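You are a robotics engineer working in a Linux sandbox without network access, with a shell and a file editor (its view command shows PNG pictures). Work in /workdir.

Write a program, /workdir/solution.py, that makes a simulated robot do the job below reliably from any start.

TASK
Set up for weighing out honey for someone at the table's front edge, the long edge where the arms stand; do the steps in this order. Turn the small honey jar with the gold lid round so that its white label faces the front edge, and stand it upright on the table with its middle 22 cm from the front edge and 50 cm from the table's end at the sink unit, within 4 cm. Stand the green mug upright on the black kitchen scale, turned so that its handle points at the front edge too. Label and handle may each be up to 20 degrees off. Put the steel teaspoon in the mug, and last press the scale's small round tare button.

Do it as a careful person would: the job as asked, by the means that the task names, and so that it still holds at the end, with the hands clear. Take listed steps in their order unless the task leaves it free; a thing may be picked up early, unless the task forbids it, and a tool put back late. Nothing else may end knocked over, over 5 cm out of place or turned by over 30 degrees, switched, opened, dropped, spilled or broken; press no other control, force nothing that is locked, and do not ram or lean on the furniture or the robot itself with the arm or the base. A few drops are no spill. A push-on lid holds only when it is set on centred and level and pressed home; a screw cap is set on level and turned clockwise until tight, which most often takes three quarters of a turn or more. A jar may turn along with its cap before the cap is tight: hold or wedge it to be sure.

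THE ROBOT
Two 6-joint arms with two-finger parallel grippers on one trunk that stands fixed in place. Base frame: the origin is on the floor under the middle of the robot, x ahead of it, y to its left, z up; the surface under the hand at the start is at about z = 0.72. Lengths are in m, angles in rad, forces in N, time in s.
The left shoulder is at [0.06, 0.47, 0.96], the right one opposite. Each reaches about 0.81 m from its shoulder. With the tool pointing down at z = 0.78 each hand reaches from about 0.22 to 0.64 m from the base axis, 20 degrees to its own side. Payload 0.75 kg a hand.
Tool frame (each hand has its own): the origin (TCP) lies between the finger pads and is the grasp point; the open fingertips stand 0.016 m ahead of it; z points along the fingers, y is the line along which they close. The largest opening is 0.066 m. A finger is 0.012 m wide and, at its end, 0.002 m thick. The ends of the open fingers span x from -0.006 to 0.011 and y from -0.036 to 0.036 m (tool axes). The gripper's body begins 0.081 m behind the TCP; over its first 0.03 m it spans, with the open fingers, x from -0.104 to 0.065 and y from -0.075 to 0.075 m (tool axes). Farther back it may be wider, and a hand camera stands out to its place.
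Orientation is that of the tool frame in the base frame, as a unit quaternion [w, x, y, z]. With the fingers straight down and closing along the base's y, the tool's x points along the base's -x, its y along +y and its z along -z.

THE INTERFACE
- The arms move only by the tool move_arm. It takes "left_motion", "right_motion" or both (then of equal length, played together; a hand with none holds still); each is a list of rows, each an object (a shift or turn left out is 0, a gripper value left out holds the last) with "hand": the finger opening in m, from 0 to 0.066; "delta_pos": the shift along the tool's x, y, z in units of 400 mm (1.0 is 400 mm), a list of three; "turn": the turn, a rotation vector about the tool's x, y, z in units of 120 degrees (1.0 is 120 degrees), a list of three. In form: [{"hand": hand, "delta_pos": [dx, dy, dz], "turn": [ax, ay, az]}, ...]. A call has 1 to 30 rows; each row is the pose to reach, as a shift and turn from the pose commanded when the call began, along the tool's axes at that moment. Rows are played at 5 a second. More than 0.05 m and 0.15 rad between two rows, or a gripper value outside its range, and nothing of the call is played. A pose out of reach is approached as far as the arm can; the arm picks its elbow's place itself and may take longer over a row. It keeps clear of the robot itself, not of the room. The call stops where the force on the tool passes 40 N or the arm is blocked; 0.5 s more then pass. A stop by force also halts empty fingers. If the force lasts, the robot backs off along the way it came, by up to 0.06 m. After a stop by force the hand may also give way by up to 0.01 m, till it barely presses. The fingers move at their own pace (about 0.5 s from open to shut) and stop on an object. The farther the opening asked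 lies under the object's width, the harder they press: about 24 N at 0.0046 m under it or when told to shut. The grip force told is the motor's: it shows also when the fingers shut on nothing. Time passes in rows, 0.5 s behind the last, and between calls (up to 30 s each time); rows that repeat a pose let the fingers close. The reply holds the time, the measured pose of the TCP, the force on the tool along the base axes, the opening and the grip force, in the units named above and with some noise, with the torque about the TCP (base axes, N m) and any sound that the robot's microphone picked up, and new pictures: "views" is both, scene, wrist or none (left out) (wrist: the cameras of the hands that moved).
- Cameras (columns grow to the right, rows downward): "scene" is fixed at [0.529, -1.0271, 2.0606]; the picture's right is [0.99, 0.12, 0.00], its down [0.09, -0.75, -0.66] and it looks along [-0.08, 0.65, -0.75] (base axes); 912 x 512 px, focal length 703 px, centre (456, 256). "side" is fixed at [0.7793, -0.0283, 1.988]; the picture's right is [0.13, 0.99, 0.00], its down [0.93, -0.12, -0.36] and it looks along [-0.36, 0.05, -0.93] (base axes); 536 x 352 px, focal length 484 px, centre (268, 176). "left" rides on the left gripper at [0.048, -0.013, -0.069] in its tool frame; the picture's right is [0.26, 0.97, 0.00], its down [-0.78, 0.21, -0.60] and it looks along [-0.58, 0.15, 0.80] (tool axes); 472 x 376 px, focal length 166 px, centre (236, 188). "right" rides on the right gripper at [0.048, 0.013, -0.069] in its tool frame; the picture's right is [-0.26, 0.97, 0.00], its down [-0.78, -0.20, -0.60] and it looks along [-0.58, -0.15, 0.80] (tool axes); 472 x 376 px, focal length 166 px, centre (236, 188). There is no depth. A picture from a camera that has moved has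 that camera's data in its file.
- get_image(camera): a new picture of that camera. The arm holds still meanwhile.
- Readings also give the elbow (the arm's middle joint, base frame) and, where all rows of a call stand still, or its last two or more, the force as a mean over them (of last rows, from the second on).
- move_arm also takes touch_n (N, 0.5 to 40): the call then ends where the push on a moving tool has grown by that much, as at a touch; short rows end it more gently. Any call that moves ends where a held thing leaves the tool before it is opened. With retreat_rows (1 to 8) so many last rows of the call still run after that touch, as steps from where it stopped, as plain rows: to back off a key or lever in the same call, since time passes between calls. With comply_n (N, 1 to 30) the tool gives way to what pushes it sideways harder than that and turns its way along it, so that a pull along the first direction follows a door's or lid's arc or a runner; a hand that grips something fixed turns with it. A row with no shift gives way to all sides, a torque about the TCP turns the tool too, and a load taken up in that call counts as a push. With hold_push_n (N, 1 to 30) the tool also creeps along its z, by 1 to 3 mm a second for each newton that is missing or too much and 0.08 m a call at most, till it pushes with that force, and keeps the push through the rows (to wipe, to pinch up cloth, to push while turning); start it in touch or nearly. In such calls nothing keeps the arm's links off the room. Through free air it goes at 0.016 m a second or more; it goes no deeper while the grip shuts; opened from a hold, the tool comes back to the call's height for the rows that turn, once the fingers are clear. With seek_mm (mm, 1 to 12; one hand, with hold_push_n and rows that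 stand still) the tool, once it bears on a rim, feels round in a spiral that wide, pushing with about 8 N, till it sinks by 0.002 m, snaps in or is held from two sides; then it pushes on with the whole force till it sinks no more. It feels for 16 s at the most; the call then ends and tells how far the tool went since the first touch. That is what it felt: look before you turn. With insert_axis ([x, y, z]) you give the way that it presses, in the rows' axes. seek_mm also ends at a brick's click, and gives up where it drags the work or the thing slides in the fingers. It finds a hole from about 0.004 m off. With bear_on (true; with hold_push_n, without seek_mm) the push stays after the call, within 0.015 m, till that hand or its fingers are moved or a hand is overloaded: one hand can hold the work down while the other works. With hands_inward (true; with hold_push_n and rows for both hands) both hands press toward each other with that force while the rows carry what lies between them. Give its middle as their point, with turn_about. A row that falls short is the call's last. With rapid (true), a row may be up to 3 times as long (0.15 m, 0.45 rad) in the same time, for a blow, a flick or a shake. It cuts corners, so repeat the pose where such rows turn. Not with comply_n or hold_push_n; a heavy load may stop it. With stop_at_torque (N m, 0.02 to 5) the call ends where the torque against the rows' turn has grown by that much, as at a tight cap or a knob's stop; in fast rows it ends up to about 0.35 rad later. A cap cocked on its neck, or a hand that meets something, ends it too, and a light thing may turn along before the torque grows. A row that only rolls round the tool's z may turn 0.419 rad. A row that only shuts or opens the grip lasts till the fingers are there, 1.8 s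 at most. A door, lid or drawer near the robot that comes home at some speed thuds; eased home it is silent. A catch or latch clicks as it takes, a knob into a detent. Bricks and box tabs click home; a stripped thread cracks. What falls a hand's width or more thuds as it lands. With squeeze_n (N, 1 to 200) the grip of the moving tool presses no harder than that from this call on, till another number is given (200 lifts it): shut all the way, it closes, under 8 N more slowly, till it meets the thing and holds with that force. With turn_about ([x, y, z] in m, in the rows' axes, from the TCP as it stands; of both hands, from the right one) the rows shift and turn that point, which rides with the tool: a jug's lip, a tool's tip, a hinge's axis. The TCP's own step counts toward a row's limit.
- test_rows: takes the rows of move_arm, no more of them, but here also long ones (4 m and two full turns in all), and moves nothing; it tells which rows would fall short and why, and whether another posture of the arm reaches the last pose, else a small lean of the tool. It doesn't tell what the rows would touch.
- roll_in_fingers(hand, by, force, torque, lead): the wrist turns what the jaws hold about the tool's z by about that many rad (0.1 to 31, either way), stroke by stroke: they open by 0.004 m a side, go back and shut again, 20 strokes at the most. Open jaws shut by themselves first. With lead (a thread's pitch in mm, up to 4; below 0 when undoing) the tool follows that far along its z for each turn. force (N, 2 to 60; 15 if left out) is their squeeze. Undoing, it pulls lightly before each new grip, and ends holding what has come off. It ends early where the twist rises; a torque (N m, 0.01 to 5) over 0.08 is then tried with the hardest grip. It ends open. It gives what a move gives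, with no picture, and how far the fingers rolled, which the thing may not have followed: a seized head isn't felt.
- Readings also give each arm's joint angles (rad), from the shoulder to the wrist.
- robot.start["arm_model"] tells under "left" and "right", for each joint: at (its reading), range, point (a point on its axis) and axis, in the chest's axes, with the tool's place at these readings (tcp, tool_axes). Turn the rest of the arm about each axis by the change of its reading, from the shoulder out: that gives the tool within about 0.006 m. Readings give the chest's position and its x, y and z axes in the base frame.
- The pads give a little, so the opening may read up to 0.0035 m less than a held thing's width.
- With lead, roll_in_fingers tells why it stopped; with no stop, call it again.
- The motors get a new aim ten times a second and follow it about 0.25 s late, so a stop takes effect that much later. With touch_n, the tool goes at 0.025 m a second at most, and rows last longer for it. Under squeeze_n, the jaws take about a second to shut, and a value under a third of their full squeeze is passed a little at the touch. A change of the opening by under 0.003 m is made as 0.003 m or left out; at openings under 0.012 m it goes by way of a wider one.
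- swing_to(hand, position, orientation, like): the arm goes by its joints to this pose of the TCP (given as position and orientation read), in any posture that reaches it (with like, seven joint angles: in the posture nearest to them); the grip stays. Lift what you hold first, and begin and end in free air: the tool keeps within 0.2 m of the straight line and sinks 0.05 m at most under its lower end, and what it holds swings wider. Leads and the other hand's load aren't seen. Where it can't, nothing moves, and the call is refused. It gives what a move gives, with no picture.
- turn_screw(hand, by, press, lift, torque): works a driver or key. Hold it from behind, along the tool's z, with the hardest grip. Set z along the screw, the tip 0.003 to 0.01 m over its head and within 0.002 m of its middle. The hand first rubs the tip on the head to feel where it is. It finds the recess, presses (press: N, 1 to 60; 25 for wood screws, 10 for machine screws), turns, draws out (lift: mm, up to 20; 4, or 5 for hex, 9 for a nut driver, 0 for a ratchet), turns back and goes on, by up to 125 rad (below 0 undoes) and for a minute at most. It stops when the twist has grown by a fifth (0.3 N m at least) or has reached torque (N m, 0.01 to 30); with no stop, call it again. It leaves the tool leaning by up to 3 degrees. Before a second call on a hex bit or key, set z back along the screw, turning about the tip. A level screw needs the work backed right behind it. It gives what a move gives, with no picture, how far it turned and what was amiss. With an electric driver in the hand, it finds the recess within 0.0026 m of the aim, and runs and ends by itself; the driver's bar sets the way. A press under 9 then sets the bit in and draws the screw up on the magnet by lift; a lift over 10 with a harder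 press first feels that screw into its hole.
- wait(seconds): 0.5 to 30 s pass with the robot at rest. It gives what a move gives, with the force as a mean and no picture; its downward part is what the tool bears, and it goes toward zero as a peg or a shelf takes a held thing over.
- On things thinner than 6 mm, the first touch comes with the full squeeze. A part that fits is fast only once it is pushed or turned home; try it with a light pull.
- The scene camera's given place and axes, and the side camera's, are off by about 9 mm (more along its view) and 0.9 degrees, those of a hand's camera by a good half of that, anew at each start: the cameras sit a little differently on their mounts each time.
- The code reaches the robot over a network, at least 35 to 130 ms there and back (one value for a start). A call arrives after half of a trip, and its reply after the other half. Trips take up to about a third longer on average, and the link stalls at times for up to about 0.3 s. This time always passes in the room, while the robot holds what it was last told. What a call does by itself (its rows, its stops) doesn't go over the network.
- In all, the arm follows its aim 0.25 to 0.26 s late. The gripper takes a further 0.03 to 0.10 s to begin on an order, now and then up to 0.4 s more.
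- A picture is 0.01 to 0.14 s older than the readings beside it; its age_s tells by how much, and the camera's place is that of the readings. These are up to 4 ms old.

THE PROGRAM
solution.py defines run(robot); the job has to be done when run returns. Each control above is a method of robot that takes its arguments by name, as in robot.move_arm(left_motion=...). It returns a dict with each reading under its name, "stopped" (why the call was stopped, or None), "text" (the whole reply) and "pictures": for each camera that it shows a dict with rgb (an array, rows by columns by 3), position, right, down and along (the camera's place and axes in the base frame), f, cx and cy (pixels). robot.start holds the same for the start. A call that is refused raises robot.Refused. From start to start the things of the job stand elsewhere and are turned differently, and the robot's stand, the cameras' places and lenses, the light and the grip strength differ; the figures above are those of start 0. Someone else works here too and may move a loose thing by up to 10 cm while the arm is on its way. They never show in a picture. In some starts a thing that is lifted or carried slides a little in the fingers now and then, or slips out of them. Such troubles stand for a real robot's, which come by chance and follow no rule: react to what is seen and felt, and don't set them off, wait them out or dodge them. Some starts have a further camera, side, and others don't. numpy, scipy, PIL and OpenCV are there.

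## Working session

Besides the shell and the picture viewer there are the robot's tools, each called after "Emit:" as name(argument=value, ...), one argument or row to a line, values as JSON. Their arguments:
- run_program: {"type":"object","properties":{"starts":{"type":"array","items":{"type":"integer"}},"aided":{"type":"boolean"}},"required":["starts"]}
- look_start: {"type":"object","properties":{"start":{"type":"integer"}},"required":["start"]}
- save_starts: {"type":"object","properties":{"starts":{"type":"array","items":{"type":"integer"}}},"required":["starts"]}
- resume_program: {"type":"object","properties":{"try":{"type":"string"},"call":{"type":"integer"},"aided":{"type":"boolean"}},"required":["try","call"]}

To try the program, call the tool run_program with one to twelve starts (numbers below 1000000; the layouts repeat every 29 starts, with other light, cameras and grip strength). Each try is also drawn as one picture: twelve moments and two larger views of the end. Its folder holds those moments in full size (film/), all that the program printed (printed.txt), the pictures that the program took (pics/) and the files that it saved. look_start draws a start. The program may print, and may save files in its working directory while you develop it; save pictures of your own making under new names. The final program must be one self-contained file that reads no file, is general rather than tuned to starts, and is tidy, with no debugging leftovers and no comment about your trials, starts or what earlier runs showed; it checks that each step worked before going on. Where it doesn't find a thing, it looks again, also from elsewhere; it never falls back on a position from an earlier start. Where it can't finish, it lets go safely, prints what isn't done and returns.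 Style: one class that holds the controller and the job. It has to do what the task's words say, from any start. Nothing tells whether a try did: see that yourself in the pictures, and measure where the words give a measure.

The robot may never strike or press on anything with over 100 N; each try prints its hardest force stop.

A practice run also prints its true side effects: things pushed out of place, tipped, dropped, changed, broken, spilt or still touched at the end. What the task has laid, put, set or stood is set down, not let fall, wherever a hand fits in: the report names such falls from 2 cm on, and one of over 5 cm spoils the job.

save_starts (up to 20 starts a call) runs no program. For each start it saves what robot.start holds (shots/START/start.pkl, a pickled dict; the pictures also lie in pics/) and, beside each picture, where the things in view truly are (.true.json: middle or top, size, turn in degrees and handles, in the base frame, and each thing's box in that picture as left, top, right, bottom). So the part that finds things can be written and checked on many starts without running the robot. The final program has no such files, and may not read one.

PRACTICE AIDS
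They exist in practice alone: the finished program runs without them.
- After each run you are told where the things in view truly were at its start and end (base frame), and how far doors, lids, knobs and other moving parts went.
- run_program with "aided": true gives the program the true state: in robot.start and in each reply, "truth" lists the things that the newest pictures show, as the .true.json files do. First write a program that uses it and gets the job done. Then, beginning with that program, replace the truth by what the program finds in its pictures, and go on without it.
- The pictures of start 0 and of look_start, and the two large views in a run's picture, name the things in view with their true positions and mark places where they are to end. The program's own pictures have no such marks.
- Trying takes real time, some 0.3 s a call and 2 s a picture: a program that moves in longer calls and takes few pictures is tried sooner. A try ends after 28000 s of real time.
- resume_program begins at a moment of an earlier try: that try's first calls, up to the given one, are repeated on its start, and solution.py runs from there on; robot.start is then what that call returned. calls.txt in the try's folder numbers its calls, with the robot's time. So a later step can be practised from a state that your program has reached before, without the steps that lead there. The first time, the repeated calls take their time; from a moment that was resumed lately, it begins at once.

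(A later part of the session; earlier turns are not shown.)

```bash
cd /workdir && ls && wc -l src/*.py && cat build.sh && cat src/a_head.py src/b_geometry.py
```

```text
__pycache__
base.py
build.sh
dev_ba.py
dev_common.py
dev_finger.py
dev_finger2.py
dev_model.py
dev_model2.py
dev_pose.py
dev_replay.py
devrun.py
exp1.py
exp2.py
exp3.py
exp4.py
exp5.py
pics
prog.py
runs
shots
solution.py
src
start0
t1.py
t10.py
t11.py
t2.py
t3.py
t4.py
t5.py
t6.py
t7.py
t8.py
t9.py
v
   64 src/a_head.py
  129 src/b_geometry.py
  186 src/c_views.py
  161 src/d_find.py
  119 src/e_plan.py
  461 src/f_control.py
 1120 total
#!/bin/bash
cd /workdir; cat src/*.py > prog.py; cat prog.py "$@" > solution.py; python3 -m py_compile solution.py
"""Set up for weighing out honey: jar, mug on the scale, spoon in the mug, tare.

Lengths are in m and angles in rad, in the base frame. The arms' readings are degrees off, so
the program first calibrates both arms and all cameras on the grain of the table. Each thing
is then moved in a loop of look, plan, grip, set down and look again.
"""
from itertools import combinations, product
from types import SimpleNamespace as Record

import cv2
import numpy as np
from scipy.ndimage import map_coordinates
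from scipy.optimize import least_squares
from scipy.spatial.transform import Rotation

TABLE = 0.72
HANDS = ("left", "right")
X, Y, UP = LIGHT, BLUE, GREEN = np.eye(3)
DEG = np.pi / 180

# The things, each in its own axes: z up from its foot, x toward the label, the handle or the spoon's tip.
JAR_RADIUS, JAR_HEIGHT, LABEL_HALF = 0.035, 0.099, 98 * DEG
MUG_RADIUS, MUG_HEIGHT, MUG_FLOOR = 0.039, 0.095, 0.01
MUG_HANDLE = np.array([[0.05, 0, 0.088], [0.058, 0, 0.085], [0.066, 0, 0.076], [0.071, 0, 0.066],
                       [0.072, 0, 0.057], [0.067, 0, 0.04]])
SPOON_HANDLE = np.array([[x, 0, z] for x, z in zip(np.linspace(-0.113, -0.033, 9),
                                                   np.array([2, 2, 2.5, 4, 6, 8, 10, 12, 13]) / 1000)])
SPOON_TIP, SPOON_GRIP = np.array([0.022, 0, 0.009]), -0.086
SCALE_HALF, SCALE_TOP = np.array([0.11, 0.085, 0]), 0.018
PAN, BUTTON = np.array([0.018, 0, SCALE_TOP]), np.array([-0.086, -0.055, 0.021])
DISPLAY, DISPLAY_HALF = np.array([-0.0865, 0, 0.0185]), np.array([0.0124, 0.0306, 0])

# The gripper in tool axes. For a finger, y counts outward from its pad.
OPEN = 0.066
TIP = np.array([0.004, 0.0, 0.0165])
FINGER_EDGE = np.array([[0.0142, 0.0162, -0.0135], [0.009, 0.0002, 0.0165],
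                        [-0.0014, 0.0002, 0.0165], [-0.0156, 0.0041, -0.0235]])
FINGER_HULL = np.vstack([FINGER_EDGE, [[0.018, 0.034, -0.035], [0.02, 0.04, -0.06], [0.02, 0.005, -0.06],
                                       [-0.031, 0.006, -0.066], [-0.045, 0.008, -0.1], [-0.045, 0.045, -0.1]]])
# Slices of a finger (z, least and greatest x and y), and balls (x, y, z, radius) that cover the gripper's body.
FINGER_SLICES = [(0.0165, -0.002, 0.009, 0, 0.002), (0.001, -0.007, 0.012, 0.002, 0.01), (-0.014, -0.012, 0.014, 0.003, 0.017),
                 (-0.035, -0.02, 0.018, 0.005, 0.034), (-0.06, -0.03, 0.02, 0.005, 0.04)]
BODY = np.array([(x, y, -0.093, 0.016) for x in (-0.018, 0.018) for y in (-0.06, -0.02, 0.02, 0.06)]
                + [(x, y, z, 0.012) for x in (-0.094, -0.06) for y in (-0.012, 0.012) for z in (-0.087, -0.11)]
                + [(0.053, y, z, 0.014) for y in (-0.02, 0.02) for z in (-0.072, -0.1)]
                + [(0, 0, z, 0.04) for z in (-0.135, -0.17, -0.21)])

# How far each joint trails its command, going backward and forward: close in, and more per metre of reach.
LAG = np.array([[-4, -5, -12, -4, -7, -5], [4, 2, 6, 4, 1, 5]]) / 1000
LAG_BY_REACH = np.array([[0, -80, 0, 0, 0, 0], [0, -18, 0, 0, 0, 0]]) / 1000

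# Where the left hand looks from at first (x, y, z, yaw, tilt); the right one mirrors it.
SURVEY = [(0.33, 0.33, 1.04, -0.1, 0.0), (0.46, 0.30, 1.02, -1.3, 0.1), (0.45, 0.16, 1.0, -2.3, -0.1),
          (0.52, 0.08, 1.0, -1.0, 0.35), (0.32, 0.04, 1.0, -0.4, 0.0), (0.47, 0.12, 0.99, 0.8, -0.15),
          (0.45, 0.2, 0.99, 0.1, -0.3)]

# For each thing: the opening to reach for it, the least and greatest width in the grip, and how far the hand stands back.
HANDLING = {"jar": Record(opening=OPEN, widths=(0.05, 0.064), back=0.045),
            "mug": Record(opening=0.04, widths=(0.0, 0.012), back=0.06),
            "spoon": Record(opening=0.035, widths=(0.003, 0.014), back=0.05)}
LIFT = 0.032
INSERT = 0.11
JAR_GOAL = np.array([0.22, 0.5, 0])
CONVINCING = {"table": 0.25, "scale": 0.45, "panel": 0.4, "kettle": 0.25, "kettle base": 0.2, "jar": 0.25, "mug": 0.17, "spoon": 0.3}


# ---------------------------------------------------------------- geometry and kinematics

def wrap(angle):
    return (angle + np.pi) % (2 * np.pi) - np.pi


def heading(angle):
    """Level unit vectors in the given directions."""
    return np.stack([np.cos(angle), np.sin(angle), np.zeros(np.shape(angle))], -1)


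def bearing(vector):
    return np.arctan2(vector[..., 1], vector[..., 0])


def length(vector):
    return np.linalg.norm(vector, axis=-1)


def about(axis, angle):
    """Rotation matrices about the x (0), y (1) or z (2) axis."""
    i, j = (axis + 1) % 3, (axis + 2) % 3
    turn = np.zeros(np.shape(angle) + (3, 3))
    turn[..., axis, axis] = 1
    turn[..., i, i] = turn[..., j, j] = np.cos(angle)
    turn[..., j, i] = np.sin(angle)
    turn[..., i, j] = -np.sin(angle)
    return turn


def pose(axes=np.eye(3), origin=np.zeros(3)):
    result = np.zeros(np.broadcast_shapes(np.shape(axes)[:-2], np.shape(origin)[:-1]) + (4, 4))
    result[..., :3, :3], result[..., :3, 3], result[..., 3, 3] = axes, origin, 1
    return result


def nudge(numbers):
    """The pose made of a rotation vector and a shift."""
    return pose(Rotation.from_rotvec(numbers[:3]).as_matrix(), numbers[3:6])


def shifted(frame, by):
    return pose(frame[..., :3, :3], frame[..., :3, 3] + by)


def carry(frame, points):
    """Points given in a frame (or in each of many), in the base frame."""
    return np.asarray(points) @ np.swapaxes(frame[..., :3, :3], -1, -2) + frame[..., None, :3, 3]


def rotation_vector(frame):
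    return Rotation.from_matrix(frame[..., :3, :3]).as_rotvec()


def tool_pose(tips, yaw, tilt):
    """Fingertips at `tips`, closing level; the hand camera looks toward yaw, and they lean that way by tilt."""
    axes = about(2, yaw) @ about(1, np.pi - tilt)
    return pose(axes, tips - axes @ TIP)


def make_arm(start, side):
    model = start["arm_model"][side]
    shoulder, elbow, wrist = np.array(model["point"])[[1, 3, 5]]
    upper, limits = elbow - shoulder, np.array(model["range"])[[0, 1, 3, 4, 5, 6]]
    limits[2, 0], limits[4, 0] = 0.5, 0.15  # clear of the stretched elbow and the straight wrist
    return Record(side=side, sign=1 if side == "left" else -1, shoulder=shoulder + start["chest position"],
                  links=(length(upper), length(wrist - elbow), length(model["tcp"] - wrist)), limits=limits,
                  rise=np.arcsin(upper[2] / length(upper)) + model["at"][1],
                  error=np.zeros(15), fingers=np.zeros(3), lag=LAG.copy(), opening=OPEN, command=None, adrift=True)


def forward(arm, joints):
    """Tool poses at these joint angles, with the elbow's and the wrist's places."""
    q = np.moveaxis(joints, -1, 0)
    upper = about(2, q[0]) @ about(1, q[1] - arm.rise)
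    fore = about(2, q[0]) @ about(1, q[1] + q[2] - np.pi / 2)
    axes = fore @ about(0, q[3]) @ about(1, q[4]) @ about(0, q[5]) @ about(1, np.pi / 2)
    elbow = arm.shoulder + arm.links[0] * upper[..., 0]
    wrist = elbow + arm.links[1] * fore[..., 0]
    return pose(axes, wrist + arm.links[2] * axes[..., 2]), elbow, wrist


def inverse(arm, tool):
    """Joint angles for tool poses. Out of reach the elbow comes out straight, beyond its limit."""
    upper, fore, hand = arm.links
    wrist = tool[..., :3, 3] - hand * tool[..., :3, 2] - arm.shoulder
    out, span, yaw = length(wrist[..., :2]), length(wrist), bearing(wrist)
    rise = np.arctan2(wrist[..., 2], out) + np.arccos(
        np.clip((upper ** 2 + span ** 2 - fore ** 2) / (2 * upper * span), -1, 1))
    slope = np.arctan2(wrist[..., 2] - upper * np.sin(rise), out - upper * np.cos(rise))
    rest = about(1, slope) @ about(2, -yaw) @ tool[..., :3, :3] @ about(1, -np.pi / 2)
    return np.stack([yaw, arm.rise - rise, np.pi / 2 - slope - arm.rise + rise,
                     np.arctan2(rest[..., 1, 0], -rest[..., 2, 0]), np.arccos(np.clip(rest[..., 0, 0], -1, 1)),
                     np.arctan2(rest[..., 0, 1], rest[..., 0, 2])], -1)


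def true_pose(arm, joints):
    """Where the tool truly is at these readings, after the calibration."""
    return shifted(forward(arm, joints + arm.error[:6])[0], arm.error[6:9]) @ pose(origin=arm.fingers)


def joints_for(arm, tool):
    """The readings at which the tool truly has these poses."""
    return inverse(arm, shifted(tool @ pose(origin=-arm.fingers), -arm.error[6:9])) - arm.error[:6]


def slack(arm, joints):
    """How far the nearest joint is from its limit."""
    return np.minimum(joints - arm.limits[:, 0], arm.limits[:, 1] - joints).min(-1)


def friction(arm, joints, lead):
    """The command's lead over the joints that moves them backward (-1) or forward (1), or leaves them at rest (0)."""
    reach = length((forward(arm, joints)[2] - arm.shoulder)[:2])
    backward, onward = arm.lag + reach * LAG_BY_REACH
    return (onward + backward) / 2 + lead * (onward - backward) / 2


def on_fingers(points, opening):
    """Points of one finger, on both fingers."""
    return [(points + [0, opening / 2, 0]) * [1, side, 1] for side in (-1, 1)]


def eased(count):
    """Shares of the way from 0 to 1 that start and end gently."""
    share = np.linspace(0, 1, count + 1)[1:]
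    return share - 0.6 * np.sin(2 * np.pi * share) / (2 * np.pi)
```

```bash
cd /workdir && cat src/f_control.py
```

```text
class Trouble(Exception):
    """A step did not go as planned."""


class HoneySetup:
    """The controller of both arms and the job."""

    def __init__(self, robot):
        self.robot, self.reading = robot, robot.start
        self.arms = {side: make_arm(robot.start, side) for side in HANDS}
        self.errors = {name: self.arms[name].error if name in HANDS else np.zeros(6)
                       for name in robot.start["pictures"]}
        self.wood = {}
        self.places = {"robot": np.zeros(4)}

    # ------------------------------------------------------------ moving an arm

    def read_pose(self, arm):
        w, x, y, z = self.reading[arm.side + "_orientation"]
        return pose(Rotation.from_quat([x, y, z, w]).as_matrix(), self.reading[arm.side + "_position"])

    def joints(self, arm):
        return inverse(arm, self.read_pose(arm))

    def tool(self, arm):
        return true_pose(arm, self.joints(arm))

    def width(self, arm):
        return self.reading[arm.side + "_grip_width"]

    def at_rest(self, arm):
        """The command in the middle of the friction, under which the arm neither creeps nor presses."""
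        return self.joints(arm) + friction(arm, self.joints(arm), 0)

    def anchor(self, arm):
        """Rows are steps from the last command, so that has to be known: set it outright, in free air."""
        arm.command = self.at_rest(arm)
        target = forward(arm, arm.command)[0]
        x, y, z, w = Rotation.from_matrix(target[:3, :3]).as_quat()
        self.reading = self.robot.swing_to(hand=arm.side, position=target[:3, 3].tolist(), orientation=[w, x, y, z],
                                           like=self.reading[arm.side + "_joint angles"])
        arm.adrift = False

    def send(self, arm, commands):
        """Play joint commands as rows, split where they lie too far apart."""
        steps = [arm.command]
        for command in commands:
            step = np.linalg.inv(forward(arm, steps[-1])[0]) @ forward(arm, command)[0]
            parts = int(max(length(step[:3, 3]) / 0.044, length(rotation_vector(step)) / 0.135)) + 1
            steps += list(np.linspace(steps[-1], command, parts + 1)[1:])
        for chunk in np.array_split(np.array(steps[1:]), (len(steps) - 2) // 22 + 1):
            moves = np.linalg.inv(forward(arm, arm.command)[0]) @ forward(arm, chunk)[0]
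            rows = [{"hand": arm.opening, "delta_pos": (move[:3, 3] / 0.4).tolist(),
                     "turn": (rotation_vector(move) / (120 * DEG)).tolist()} for move in moves]
            self.reading = self.robot.move_arm(**{arm.side + "_motion": rows})
            arm.command = chunk[-1]
            if self.reading["stopped"]:
                arm.command, arm.adrift = self.joints(arm), True
                raise Trouble(self.reading["stopped"])

    def follow(self, arm, path):
        """Go along a path of joint readings, each joint's command leading by its friction, and learn that lead."""
        lead, commands = np.zeros(6), []
        for joints, step in zip(path, np.diff(np.vstack([self.joints(arm), path]), axis=0)):
            lead = np.clip(lead + step / 0.002, -1, 1)
            commands.append(joints + friction(arm, joints, lead))
        self.send(arm, commands)
        short = np.clip(path[-1] - self.joints(arm), -0.008, 0.008)
        arm.lag = LAG + np.clip(arm.lag - LAG + 0.6 * short * [lead == -1, lead == 1], -0.015, 0.015)

    def line(self, arm, target, step=0.012, tolerance=None):
        """Move the tool straight to a pose; with a tolerance, go on till it is that near."""
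        path = joints_for(arm, straight(self.tool(arm), target, step))
        if not playable(arm, path):
            raise Trouble("out of reach")
        self.follow(arm, path)
        for _ in range(4 if tolerance else 0):
            if length(self.miss(arm, target)) > tolerance:
                self.follow(arm, path[-1:])

    def miss(self, arm, target):
        """Where the fingertips are, in the axes of the pose that they should have."""
        return carry(np.linalg.inv(target) @ self.tool(arm), [TIP])[0] - TIP

    def lower(self, arm, depth, press):
        """Go down in small steps till the hand trails by `press` more than in free air. True if it did."""
        start = self.tool(arm)
        path = joints_for(arm, shifted(start, -np.arange(0, depth + press, 0.002)[:, None] * UP))
        lead = friction(arm, path[0], np.clip((path[-1] - path[0]) / 0.008, -1, 1))
        trails = []
        for count, joints in enumerate(path):
            self.send(arm, [joints + lead])
            trails.append(self.tool(arm)[2, 3] - start[2, 3] + 0.002 * count)
            if trails[-1] - np.clip(min(trails[2:], default=0), 0, 0.003) > press:
                return True
        return False

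    def relax(self, arm):
        self.send(arm, [self.at_rest(arm)])

    def set_opening(self, arm, opening):
        arm.opening = opening
        self.send(arm, [self.at_rest(arm)] * 5)

    def travel(self, arm, goal, load=None):
        """Go to these joint readings, as high up as it takes to stay clear of everything."""
        for other in self.arms.values():
            if other is not arm and length(self.joints(other) - self.home(other)) > 0.2 and length(goal - self.home(arm)) > 0:
                self.travel(other, self.home(other))
        if arm.adrift:
            self.anchor(arm)
        here = self.joints(arm)
        opening = max(arm.opening, self.width(arm))
        wanted = min(0.03, room(self.places, arm, np.array([here, goal]), opening, load=load).min() - 0.003)
        best, most = None, -np.inf
        for first, second in sorted(product(np.arange(0, 0.61, 0.15), repeat=2), key=sum):
            path = joint_path([here, raised(arm, here, first), raised(arm, goal, second), goal])
            least = room(self.places, arm, path, opening, load=load).min()
            if slack(arm, path).min() > min(0, slack(arm, here) - 0.01) and least > most:
                best, most = path, least
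            if most >= wanted:
                break
        if most < min(wanted, 0.01):
            raise Trouble("no free way")
        self.follow(arm, best)

    def home(self, arm):
        return joints_for(arm, tool_pose(np.array([0.26, 0.45 * arm.sign, 1.07]), -0.3 * arm.sign, 0.0))

    def park(self):
        for arm in self.arms.values():
            if length(self.joints(arm) - self.home(arm)) > 0.2:
                self.travel(arm, self.home(arm))

    # ------------------------------------------------------------ looking

    def snap(self, name):
        """A new picture as a view."""
        arm = self.arms.get(name)
        if arm:
            self.relax(arm)
        picture = self.robot.get_image(camera=name)["pictures"][name]
        axes = Rotation.from_matrix(np.transpose([picture["right"], picture["down"], picture["along"]])).as_matrix()
        view = Record(name=name, arm=arm, rgb=np.float32(picture["rgb"]), f=picture["f"],
                      centre=np.array([picture["cx"], picture["cy"]]) - 0.5, mount=pose(axes, picture["position"]))
        if arm:
            view.joints, view.opening = self.joints(arm), self.width(arm)
            view.mount = np.linalg.inv(self.read_pose(arm)) @ view.mount
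        self.prepare(view)
        return view

    def prepare(self, view):
        view.pose = camera_pose(view, self.errors[view.name])
        view.clear = clear_of_fingers(view)
        if view.name in self.wood:
            add_colours(view, self.wood[view.name])

    def survey(self, stations):
        """Views of the whole table, from both hands and from the fixed cameras."""
        views = []
        for arm in self.arms.values():
            for x, y, z, yaw, tilt in stations:
                self.travel(arm, joints_for(arm, tool_pose(np.array([x, y * arm.sign, z]), yaw * arm.sign, tilt)))
                views.append(self.snap(arm.side))
        self.park()
        return views + [self.snap(name) for name in self.errors if name not in HANDS]

    def calibrate(self, views):
        """Find the errors of arms and cameras. True if both hands are well tied in."""
        by_camera = {name: [view for view in views if view.name == name] for name in self.errors}
        outlines = {}
        for side, arm in self.arms.items():
            outlines[side] = find_fingers(by_camera[side])
            arm.error[12:] = least_squares(
                lambda shift: finger_misfit(by_camera[side][0], outlines[side], np.append(arm.error[:12], shift)),
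                np.zeros(3), loss="soft_l1", x_scale=0.001).x
        for step, search, only_wood in ((0.004, 22, False), (0.004, 8, False), (0.0015, 12, True), (0.0015, 4, True)):
            for name, own in by_camera.items():
                for view in own:
                    self.prepare(view)
                self.wood[name] = wood_colour(own)
                for view in own:
                    add_colours(view, self.wood[name])
            matches = adjust_cameras(views, self.errors, outlines, step, search, only_wood)
        for side, arm in self.arms.items():
            arm.fingers = least_squares(lambda shift: finger_misfit(by_camera[side][0], outlines[side], arm.error, shift),
                                        np.zeros(3), loss="soft_l1", x_scale=0.001).x
        for view in views:
            self.prepare(view)
        return all(matches[side] > 300 and len(outlines[side][0]) > 40 for side in HANDS)

    def floor(self, places):
        """The height of what a thing at each place would stand on."""
        if "scale" not in self.places:
            return TABLE
        points = np.column_stack([places[:, :2], np.full(len(places), TABLE + 0.001)])
        return TABLE + SCALE_TOP * (distance_to(SOLIDS["scale"], self.places["scale"], points) < 0)

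    def spot(self, name, views, near=None, span=0.13):
        """A thing's place if the views show it well, near a place or anywhere; else None."""
        if near is None:
            near, span = ((0.25, -0.4), (0.1, 0.3)) if name == "table" else ((0.52, 0.05), (0.28, 0.62))
        found = locate(views, name, near[:2], np.broadcast_to(span, 2), self.floor if name in HANDLING else lambda _: TABLE)
        if name == "jar":
            found.place[3], found.doubt = label_direction(views, found.place)
        return found if found.score > CONVINCING[name] else None

    def look_around(self, point, count):
        """Yield close views of a point, each from another side."""
        yaw, tilt, distance = spread(np.arange(-180, 180, 15) * DEG, np.array([10, 25, 40]) * DEG, [0.13, 0.18]).T
        tools = tool_pose(point, yaw, tilt) @ pose(origin=-distance[:, None] * UP)
        merits = 0.5 - np.abs(tilt - 28 * DEG) - 3 * distance
        for _ in range(count):
            options = []
            for arm in self.arms.values():
                joints = joints_for(arm, tools)
                free = (slack(arm, joints) > 0.08) & (room(self.places, arm, joints, OPEN) > 0.035)
                merit = np.where(free, merits - 0.12 * length(joints - self.joints(arm)), -np.inf)
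                merit -= 0.5 * (length(self.joints(arm) - self.home(arm)) < 0.2)
                options.append((merit.max(), merit.argmax(), arm, joints))
            merit, best, arm, joints = max(options, key=lambda option: option[0])
            if merit == -np.inf:
                return
            arm.opening = OPEN
            self.travel(arm, joints[best])
            yield self.snap(arm.side)
            merits = merits - np.maximum(np.cos(1.6 * np.minimum(np.abs(wrap(yaw - yaw[best])), 1)), 0)

    def find(self, name):
        """Measure a thing's place anew: from nearby, or else by a survey of the table."""
        views, expected = [], self.places[name]
        for view in self.look_around(expected[:3] + 0.04 * UP * (name != "spoon"), 4):
            views.append(view)
            found = self.spot(name, views, expected) if len(views) > 1 else None
            if found and found.seen > 0.5 and getattr(found, "doubt", 0) < 20 * DEG:
                break
        else:
            found = self.spot(name, self.survey(SURVEY))
        if not found:
            raise Trouble(f"the {name} is not to be seen")
        self.places[name] = found.place

    def find_all(self):
        views = self.survey(SURVEY)
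        if not self.calibrate(views):
            raise Trouble("no calibration")
        for name in SHAPES:
            found = self.spot(name, views) if name != "panel" else None
            if found:
                self.places[name] = found.place

    # ------------------------------------------------------------ planning a move

    def goals(self, name):
        """Poses in which a thing may end, and their costs."""
        if name == "spoon":
            return spoon_in_mug(self.places["mug"])
        offsets = spread(*[np.arange(-2, 3) * (0.011 if name == "jar" else 0.008)] * 2, [0], [0])
        offsets = offsets[length(offsets) < 0.026]
        return standing(self.goal(name) + offsets), 25 * length(offsets)

    def goal(self, name):
        table = self.places["table"]
        middle = carry(standing(table), [JAR_GOAL]) if name == "jar" else carry(standing(self.places["scale"]), [PAN])
        return np.append(middle[0], table[3] + np.pi)

    def free_around(self, name, frames):
        """How near a thing at these poses would be to the others."""
        points = carry(frames, body_points(name)) + 0.001 * UP
        return np.min([distance_to(SOLIDS[other], place, points).min(-1) for other, place in self.places.items()
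                       if other not in (name, "table")], 0)

    def merits(self, arm, name, frames, lift=LIFT):
        """For each pose of a thing and each grip: up to 1 with room and reach to spare, and -inf if it can't be done."""
        tools = frames[:, None] @ grips(name)[0]
        joints = joints_for(arm, np.stack([tools, tools @ ahead(-HANDLING[name].back), shifted(tools, lift * UP)]))
        reach = np.where(np.abs(joints - joints[0]).max((0, -1)) < 1, slack(arm, joints).min(0), 0)
        space = np.zeros_like(reach)
        touching = (name, "table", "scale")
        space[reach > 0.03] = room({**self.places, name: self.places[name] - 9 * np.eye(4)[2]}, arm, joints[:2, reach > 0.03],
                                   HANDLING[name].opening, touching).min(0)
        return np.where((reach > 0.03) & (space > 0.008), (np.minimum(reach / 0.3, 1) + np.minimum(space / 0.03, 1)) / 2, -np.inf)

    def carry_way(self, arm, name, grip, end):
        """The lowest free way on which a thing gets to this pose upright: its height and its joint path; or None."""
        start = self.places[name]
        turn = wrap(bearing(end[:3, 0]) - start[3])
        for lift, turn in product((LIFT, 0.05, 0.13), (turn, turn - 2 * np.pi * np.sign(turn))):
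            frames = upright_way(start + [0, 0, lift, 0], np.append(end[:3, 3] + lift * UP, start[3] + turn))
            path = joints_for(arm, frames @ grip)
            if playable(arm, path) and room(self.places, arm, path, HANDLING[name].opening,
                                            load=Record(name=name, grip=grip)).min() > 0.01:
                return lift, path
        return None

    def plan(self, name):
        """The best next move of a thing: to its goal, or else to a free place from which the goal can be reached."""
        tools, grip_costs = grips(name)
        goals, goal_costs = self.goals(name)
        if name == "jar":
            goal_costs = goal_costs + np.where(self.free_around(name, goals) > 0.008, 0, np.inf)
        start = standing(self.places[name][None])
        taking = {side: self.merits(arm, name, start)[0] - grip_costs for side, arm in self.arms.items()}
        ending = {side: self.merits(arm, name, goals, INSERT if name == "spoon" else LIFT) - goal_costs[:, None]
                  for side, arm in self.arms.items()}
        direct = {side: taking[side] + ending[side] for side in HANDS}
        move = self.best_move(name, goals, direct, name == "spoon")
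        if move and move.merit > 0.9:
            return move
        corner = standing(self.places["table"])
        spots = carry(corner, spread(np.arange(0.1, 0.33, 0.055), np.arange(0.11, 0.8, 0.06), [0]))
        spots = np.vstack([spots, self.places[name][:3]] + ([self.goal(name)[:3]] if name == "jar" else []))
        stages = standing(np.array([np.append(spot, yaw) for spot in spots for yaw in np.arange(-180, 180, 30) * DEG]))
        stages = stages[self.free_around(name, stages) > 0.03]
        there = {side: self.merits(arm, name, stages) for side, arm in self.arms.items()}
        onward = np.max([(there[side] - grip_costs + ending[side].max(0)).max(1) for side in HANDS], 0)
        detour = length(stages[:, :3, 3] - start[0, :3, 3]) + length(stages[:, :3, 3] - goals[0, :3, 3])
        staged = self.best_move(name, stages, {side: (taking[side] + there[side] + (onward - detour)[:, None]) / 2 - 0.3
                                               for side in HANDS}, False)
        moves = [each for each in (move, staged) if each]
        if not moves:
            raise Trouble(f"no way to move the {name}")
        return max(moves, key=lambda each: each.merit)

    def best_move(self, name, ends, merits, into_mug):
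        merits = np.array([merits[side] for side in HANDS])
        tools = grips(name)[0]
        for index in np.argsort(-merits, axis=None)[:150]:
            side, end, grip = np.unravel_index(index, merits.shape)
            arm = self.arms[HANDS[side]]
            if merits.flat[index] > -np.inf and (into_mug or self.carry_way(arm, name, tools[grip], ends[end])):
                return Record(name=name, arm=arm, grip=tools[grip], end=ends[end], merit=merits.flat[index], into_mug=into_mug)
        return None

    # ------------------------------------------------------------ making a move

    def take(self, move):
        """Look at the thing from just before the grip, reach for it and shut the fingers on it."""
        name, arm, handling = move.name, move.arm, HANDLING[move.name]
        place = self.places[name]
        arm.opening = OPEN
        self.travel(arm, joints_for(arm, standing(place) @ move.grip @ ahead(-handling.back)))
        found = self.spot(name, [self.snap(arm.side)], place, 0.03)
        if not found or length((found.place - place)[:2]) > 0.012:
            raise Trouble(f"the {name} is not where it was")
        place[:2] = found.place[:2]
        if name == "spoon":
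            place[3] = found.place[3]
        target = standing(place) @ move.grip
        arm.opening = handling.opening
        self.line(arm, target @ ahead(-0.022), 0.008, 0.0015)
        if name == "spoon":
            self.line(arm, shifted(target, 0.008 * UP), 0.005, 0.002)
            self.lower(arm, 0.012, 0.002)
        else:
            self.line(arm, target, 0.005, 0.002)
        if length(self.miss(arm, target)) > 0.006:
            raise Trouble(f"the fingers don't get to the {name}")
        self.set_opening(arm, 0.0)
        self.check_grip(move)

    def check_grip(self, move):
        least, most = HANDLING[move.name].widths
        if not least <= self.width(move.arm) <= most:
            raise Trouble(f"the {move.name} is not in the grip")

    def set_down(self, move):
        """Carry the thing low and upright, and lower it till it stands."""
        name, arm = move.name, move.arm
        way = self.carry_way(arm, name, move.grip, move.end)
        if not way:
            raise Trouble("no free way")
        self.line(arm, shifted(standing(self.places[name]), way[0] * UP) @ move.grip, 0.007)
        self.check_grip(move)
        self.follow(arm, way[1])
        self.check_grip(move)
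        self.line(arm, shifted(move.end, 0.014 * UP) @ move.grip, 0.006, 0.003)
        self.lower(arm, 0.02, 0.002 if name == "spoon" else 0.004)
        self.places[name] = np.append(move.end[:3, 3], bearing(move.end[:3, 0]))

    def insert(self, move):
        """Bring the spoon over the mug, bowl down, and lower it till its tip is on the floor."""
        arm = move.arm
        self.line(arm, shifted(self.tool(arm), LIFT * UP), 0.007)
        self.check_grip(move)
        self.snap(arm.side)
        self.travel(arm, joints_for(arm, shifted(move.end, INSERT * UP) @ move.grip), move)
        self.check_grip(move)
        self.snap(arm.side)
        self.line(arm, shifted(move.end, 0.03 * UP) @ move.grip, 0.008, 0.003)
        self.line(arm, move.end @ move.grip, 0.005, 0.003)
        self.snap(arm.side)
        del self.places["spoon"]

    def let_go(self, move):
        arm, handling = move.arm, HANDLING[move.name]
        self.set_opening(arm, handling.opening)
        self.line(arm, self.tool(arm) @ ahead(-handling.back), 0.007)
        if move.into_mug:
            self.places["spoon in mug"] = self.places["mug"]

    def in_place(self, name):
        if name == "spoon":
            return "spoon in mug" in self.places
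        off = self.places[name] - self.goal(name)
        return length(off[:3]) < 0.03 and abs(wrap(off[3])) < 9 * DEG

    def put(self, name):
        for _ in range(6):
            if self.in_place(name):
                return
            move = self.plan(name)
            try:
                self.take(move)
                (self.insert if move.into_mug else self.set_down)(move)
                self.let_go(move)
            except Trouble as trouble:
                print(f"Trying again: {trouble}")
                self.set_opening(move.arm, HANDLING[name].opening)
                self.line(move.arm, shifted(self.tool(move.arm), 0.05 * UP))
            if name in self.places:
                self.find(name)
            else:
                list(self.look_around(self.places["mug"][:3] + 0.07 * UP, 3))
        raise Trouble(f"the {name} does not get to its place")

    def press_tare(self):
        button = carry(standing(self.places["scale"]), [BUTTON])[0]
        yaw, tilt = spread(np.arange(-180, 180, 15) * DEG, np.array([-20, -10, 0, 10, 20, 30]) * DEG).T
        tools = tool_pose(button, yaw, tilt)
        options = []
        for arm in self.arms.values():
            joints = joints_for(arm, np.stack([tools, shifted(tools, 0.05 * UP)]))
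            space = np.minimum(room(self.places, arm, joints[0], 0, ("scale", "table")), room(self.places, arm, joints[1], OPEN))
            merit = np.minimum(slack(arm, joints).min(0) / 0.3, 1) + np.minimum(space / 0.03, 1) * 2 - np.abs(tilt)
            merit[slack(arm, joints).min(0) < 0.03] = -np.inf
            options.append((merit.max(), merit.argmax(), arm))
        _, best, arm = max(options, key=lambda option: option[0])
        arm.opening = OPEN
        self.travel(arm, joints_for(arm, shifted(tools[best], 0.05 * UP)))
        view = self.snap(arm.side)
        found = self.spot("panel", [view], self.places["scale"], 0.012)
        if found:
            button = carry(standing(found.place), [BUTTON])[0]
        target = tool_pose(button, yaw[best], tilt[best])
        self.set_opening(arm, 0.0)
        self.line(arm, shifted(target, 0.025 * UP), 0.008, 0.0015)
        self.line(arm, shifted(target, 0.01 * UP), 0.005, 0.0015)
        self.lower(arm, 0.016, 0.006)
        self.line(arm, shifted(target, 0.05 * UP), 0.008)
        self.set_opening(arm, OPEN)
        self.snap(arm.side)

    def do(self):
        self.find_all()
        for name in ("jar", "mug", "spoon"):
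            self.put(name)
        self.press_tare()
        self.park()
```

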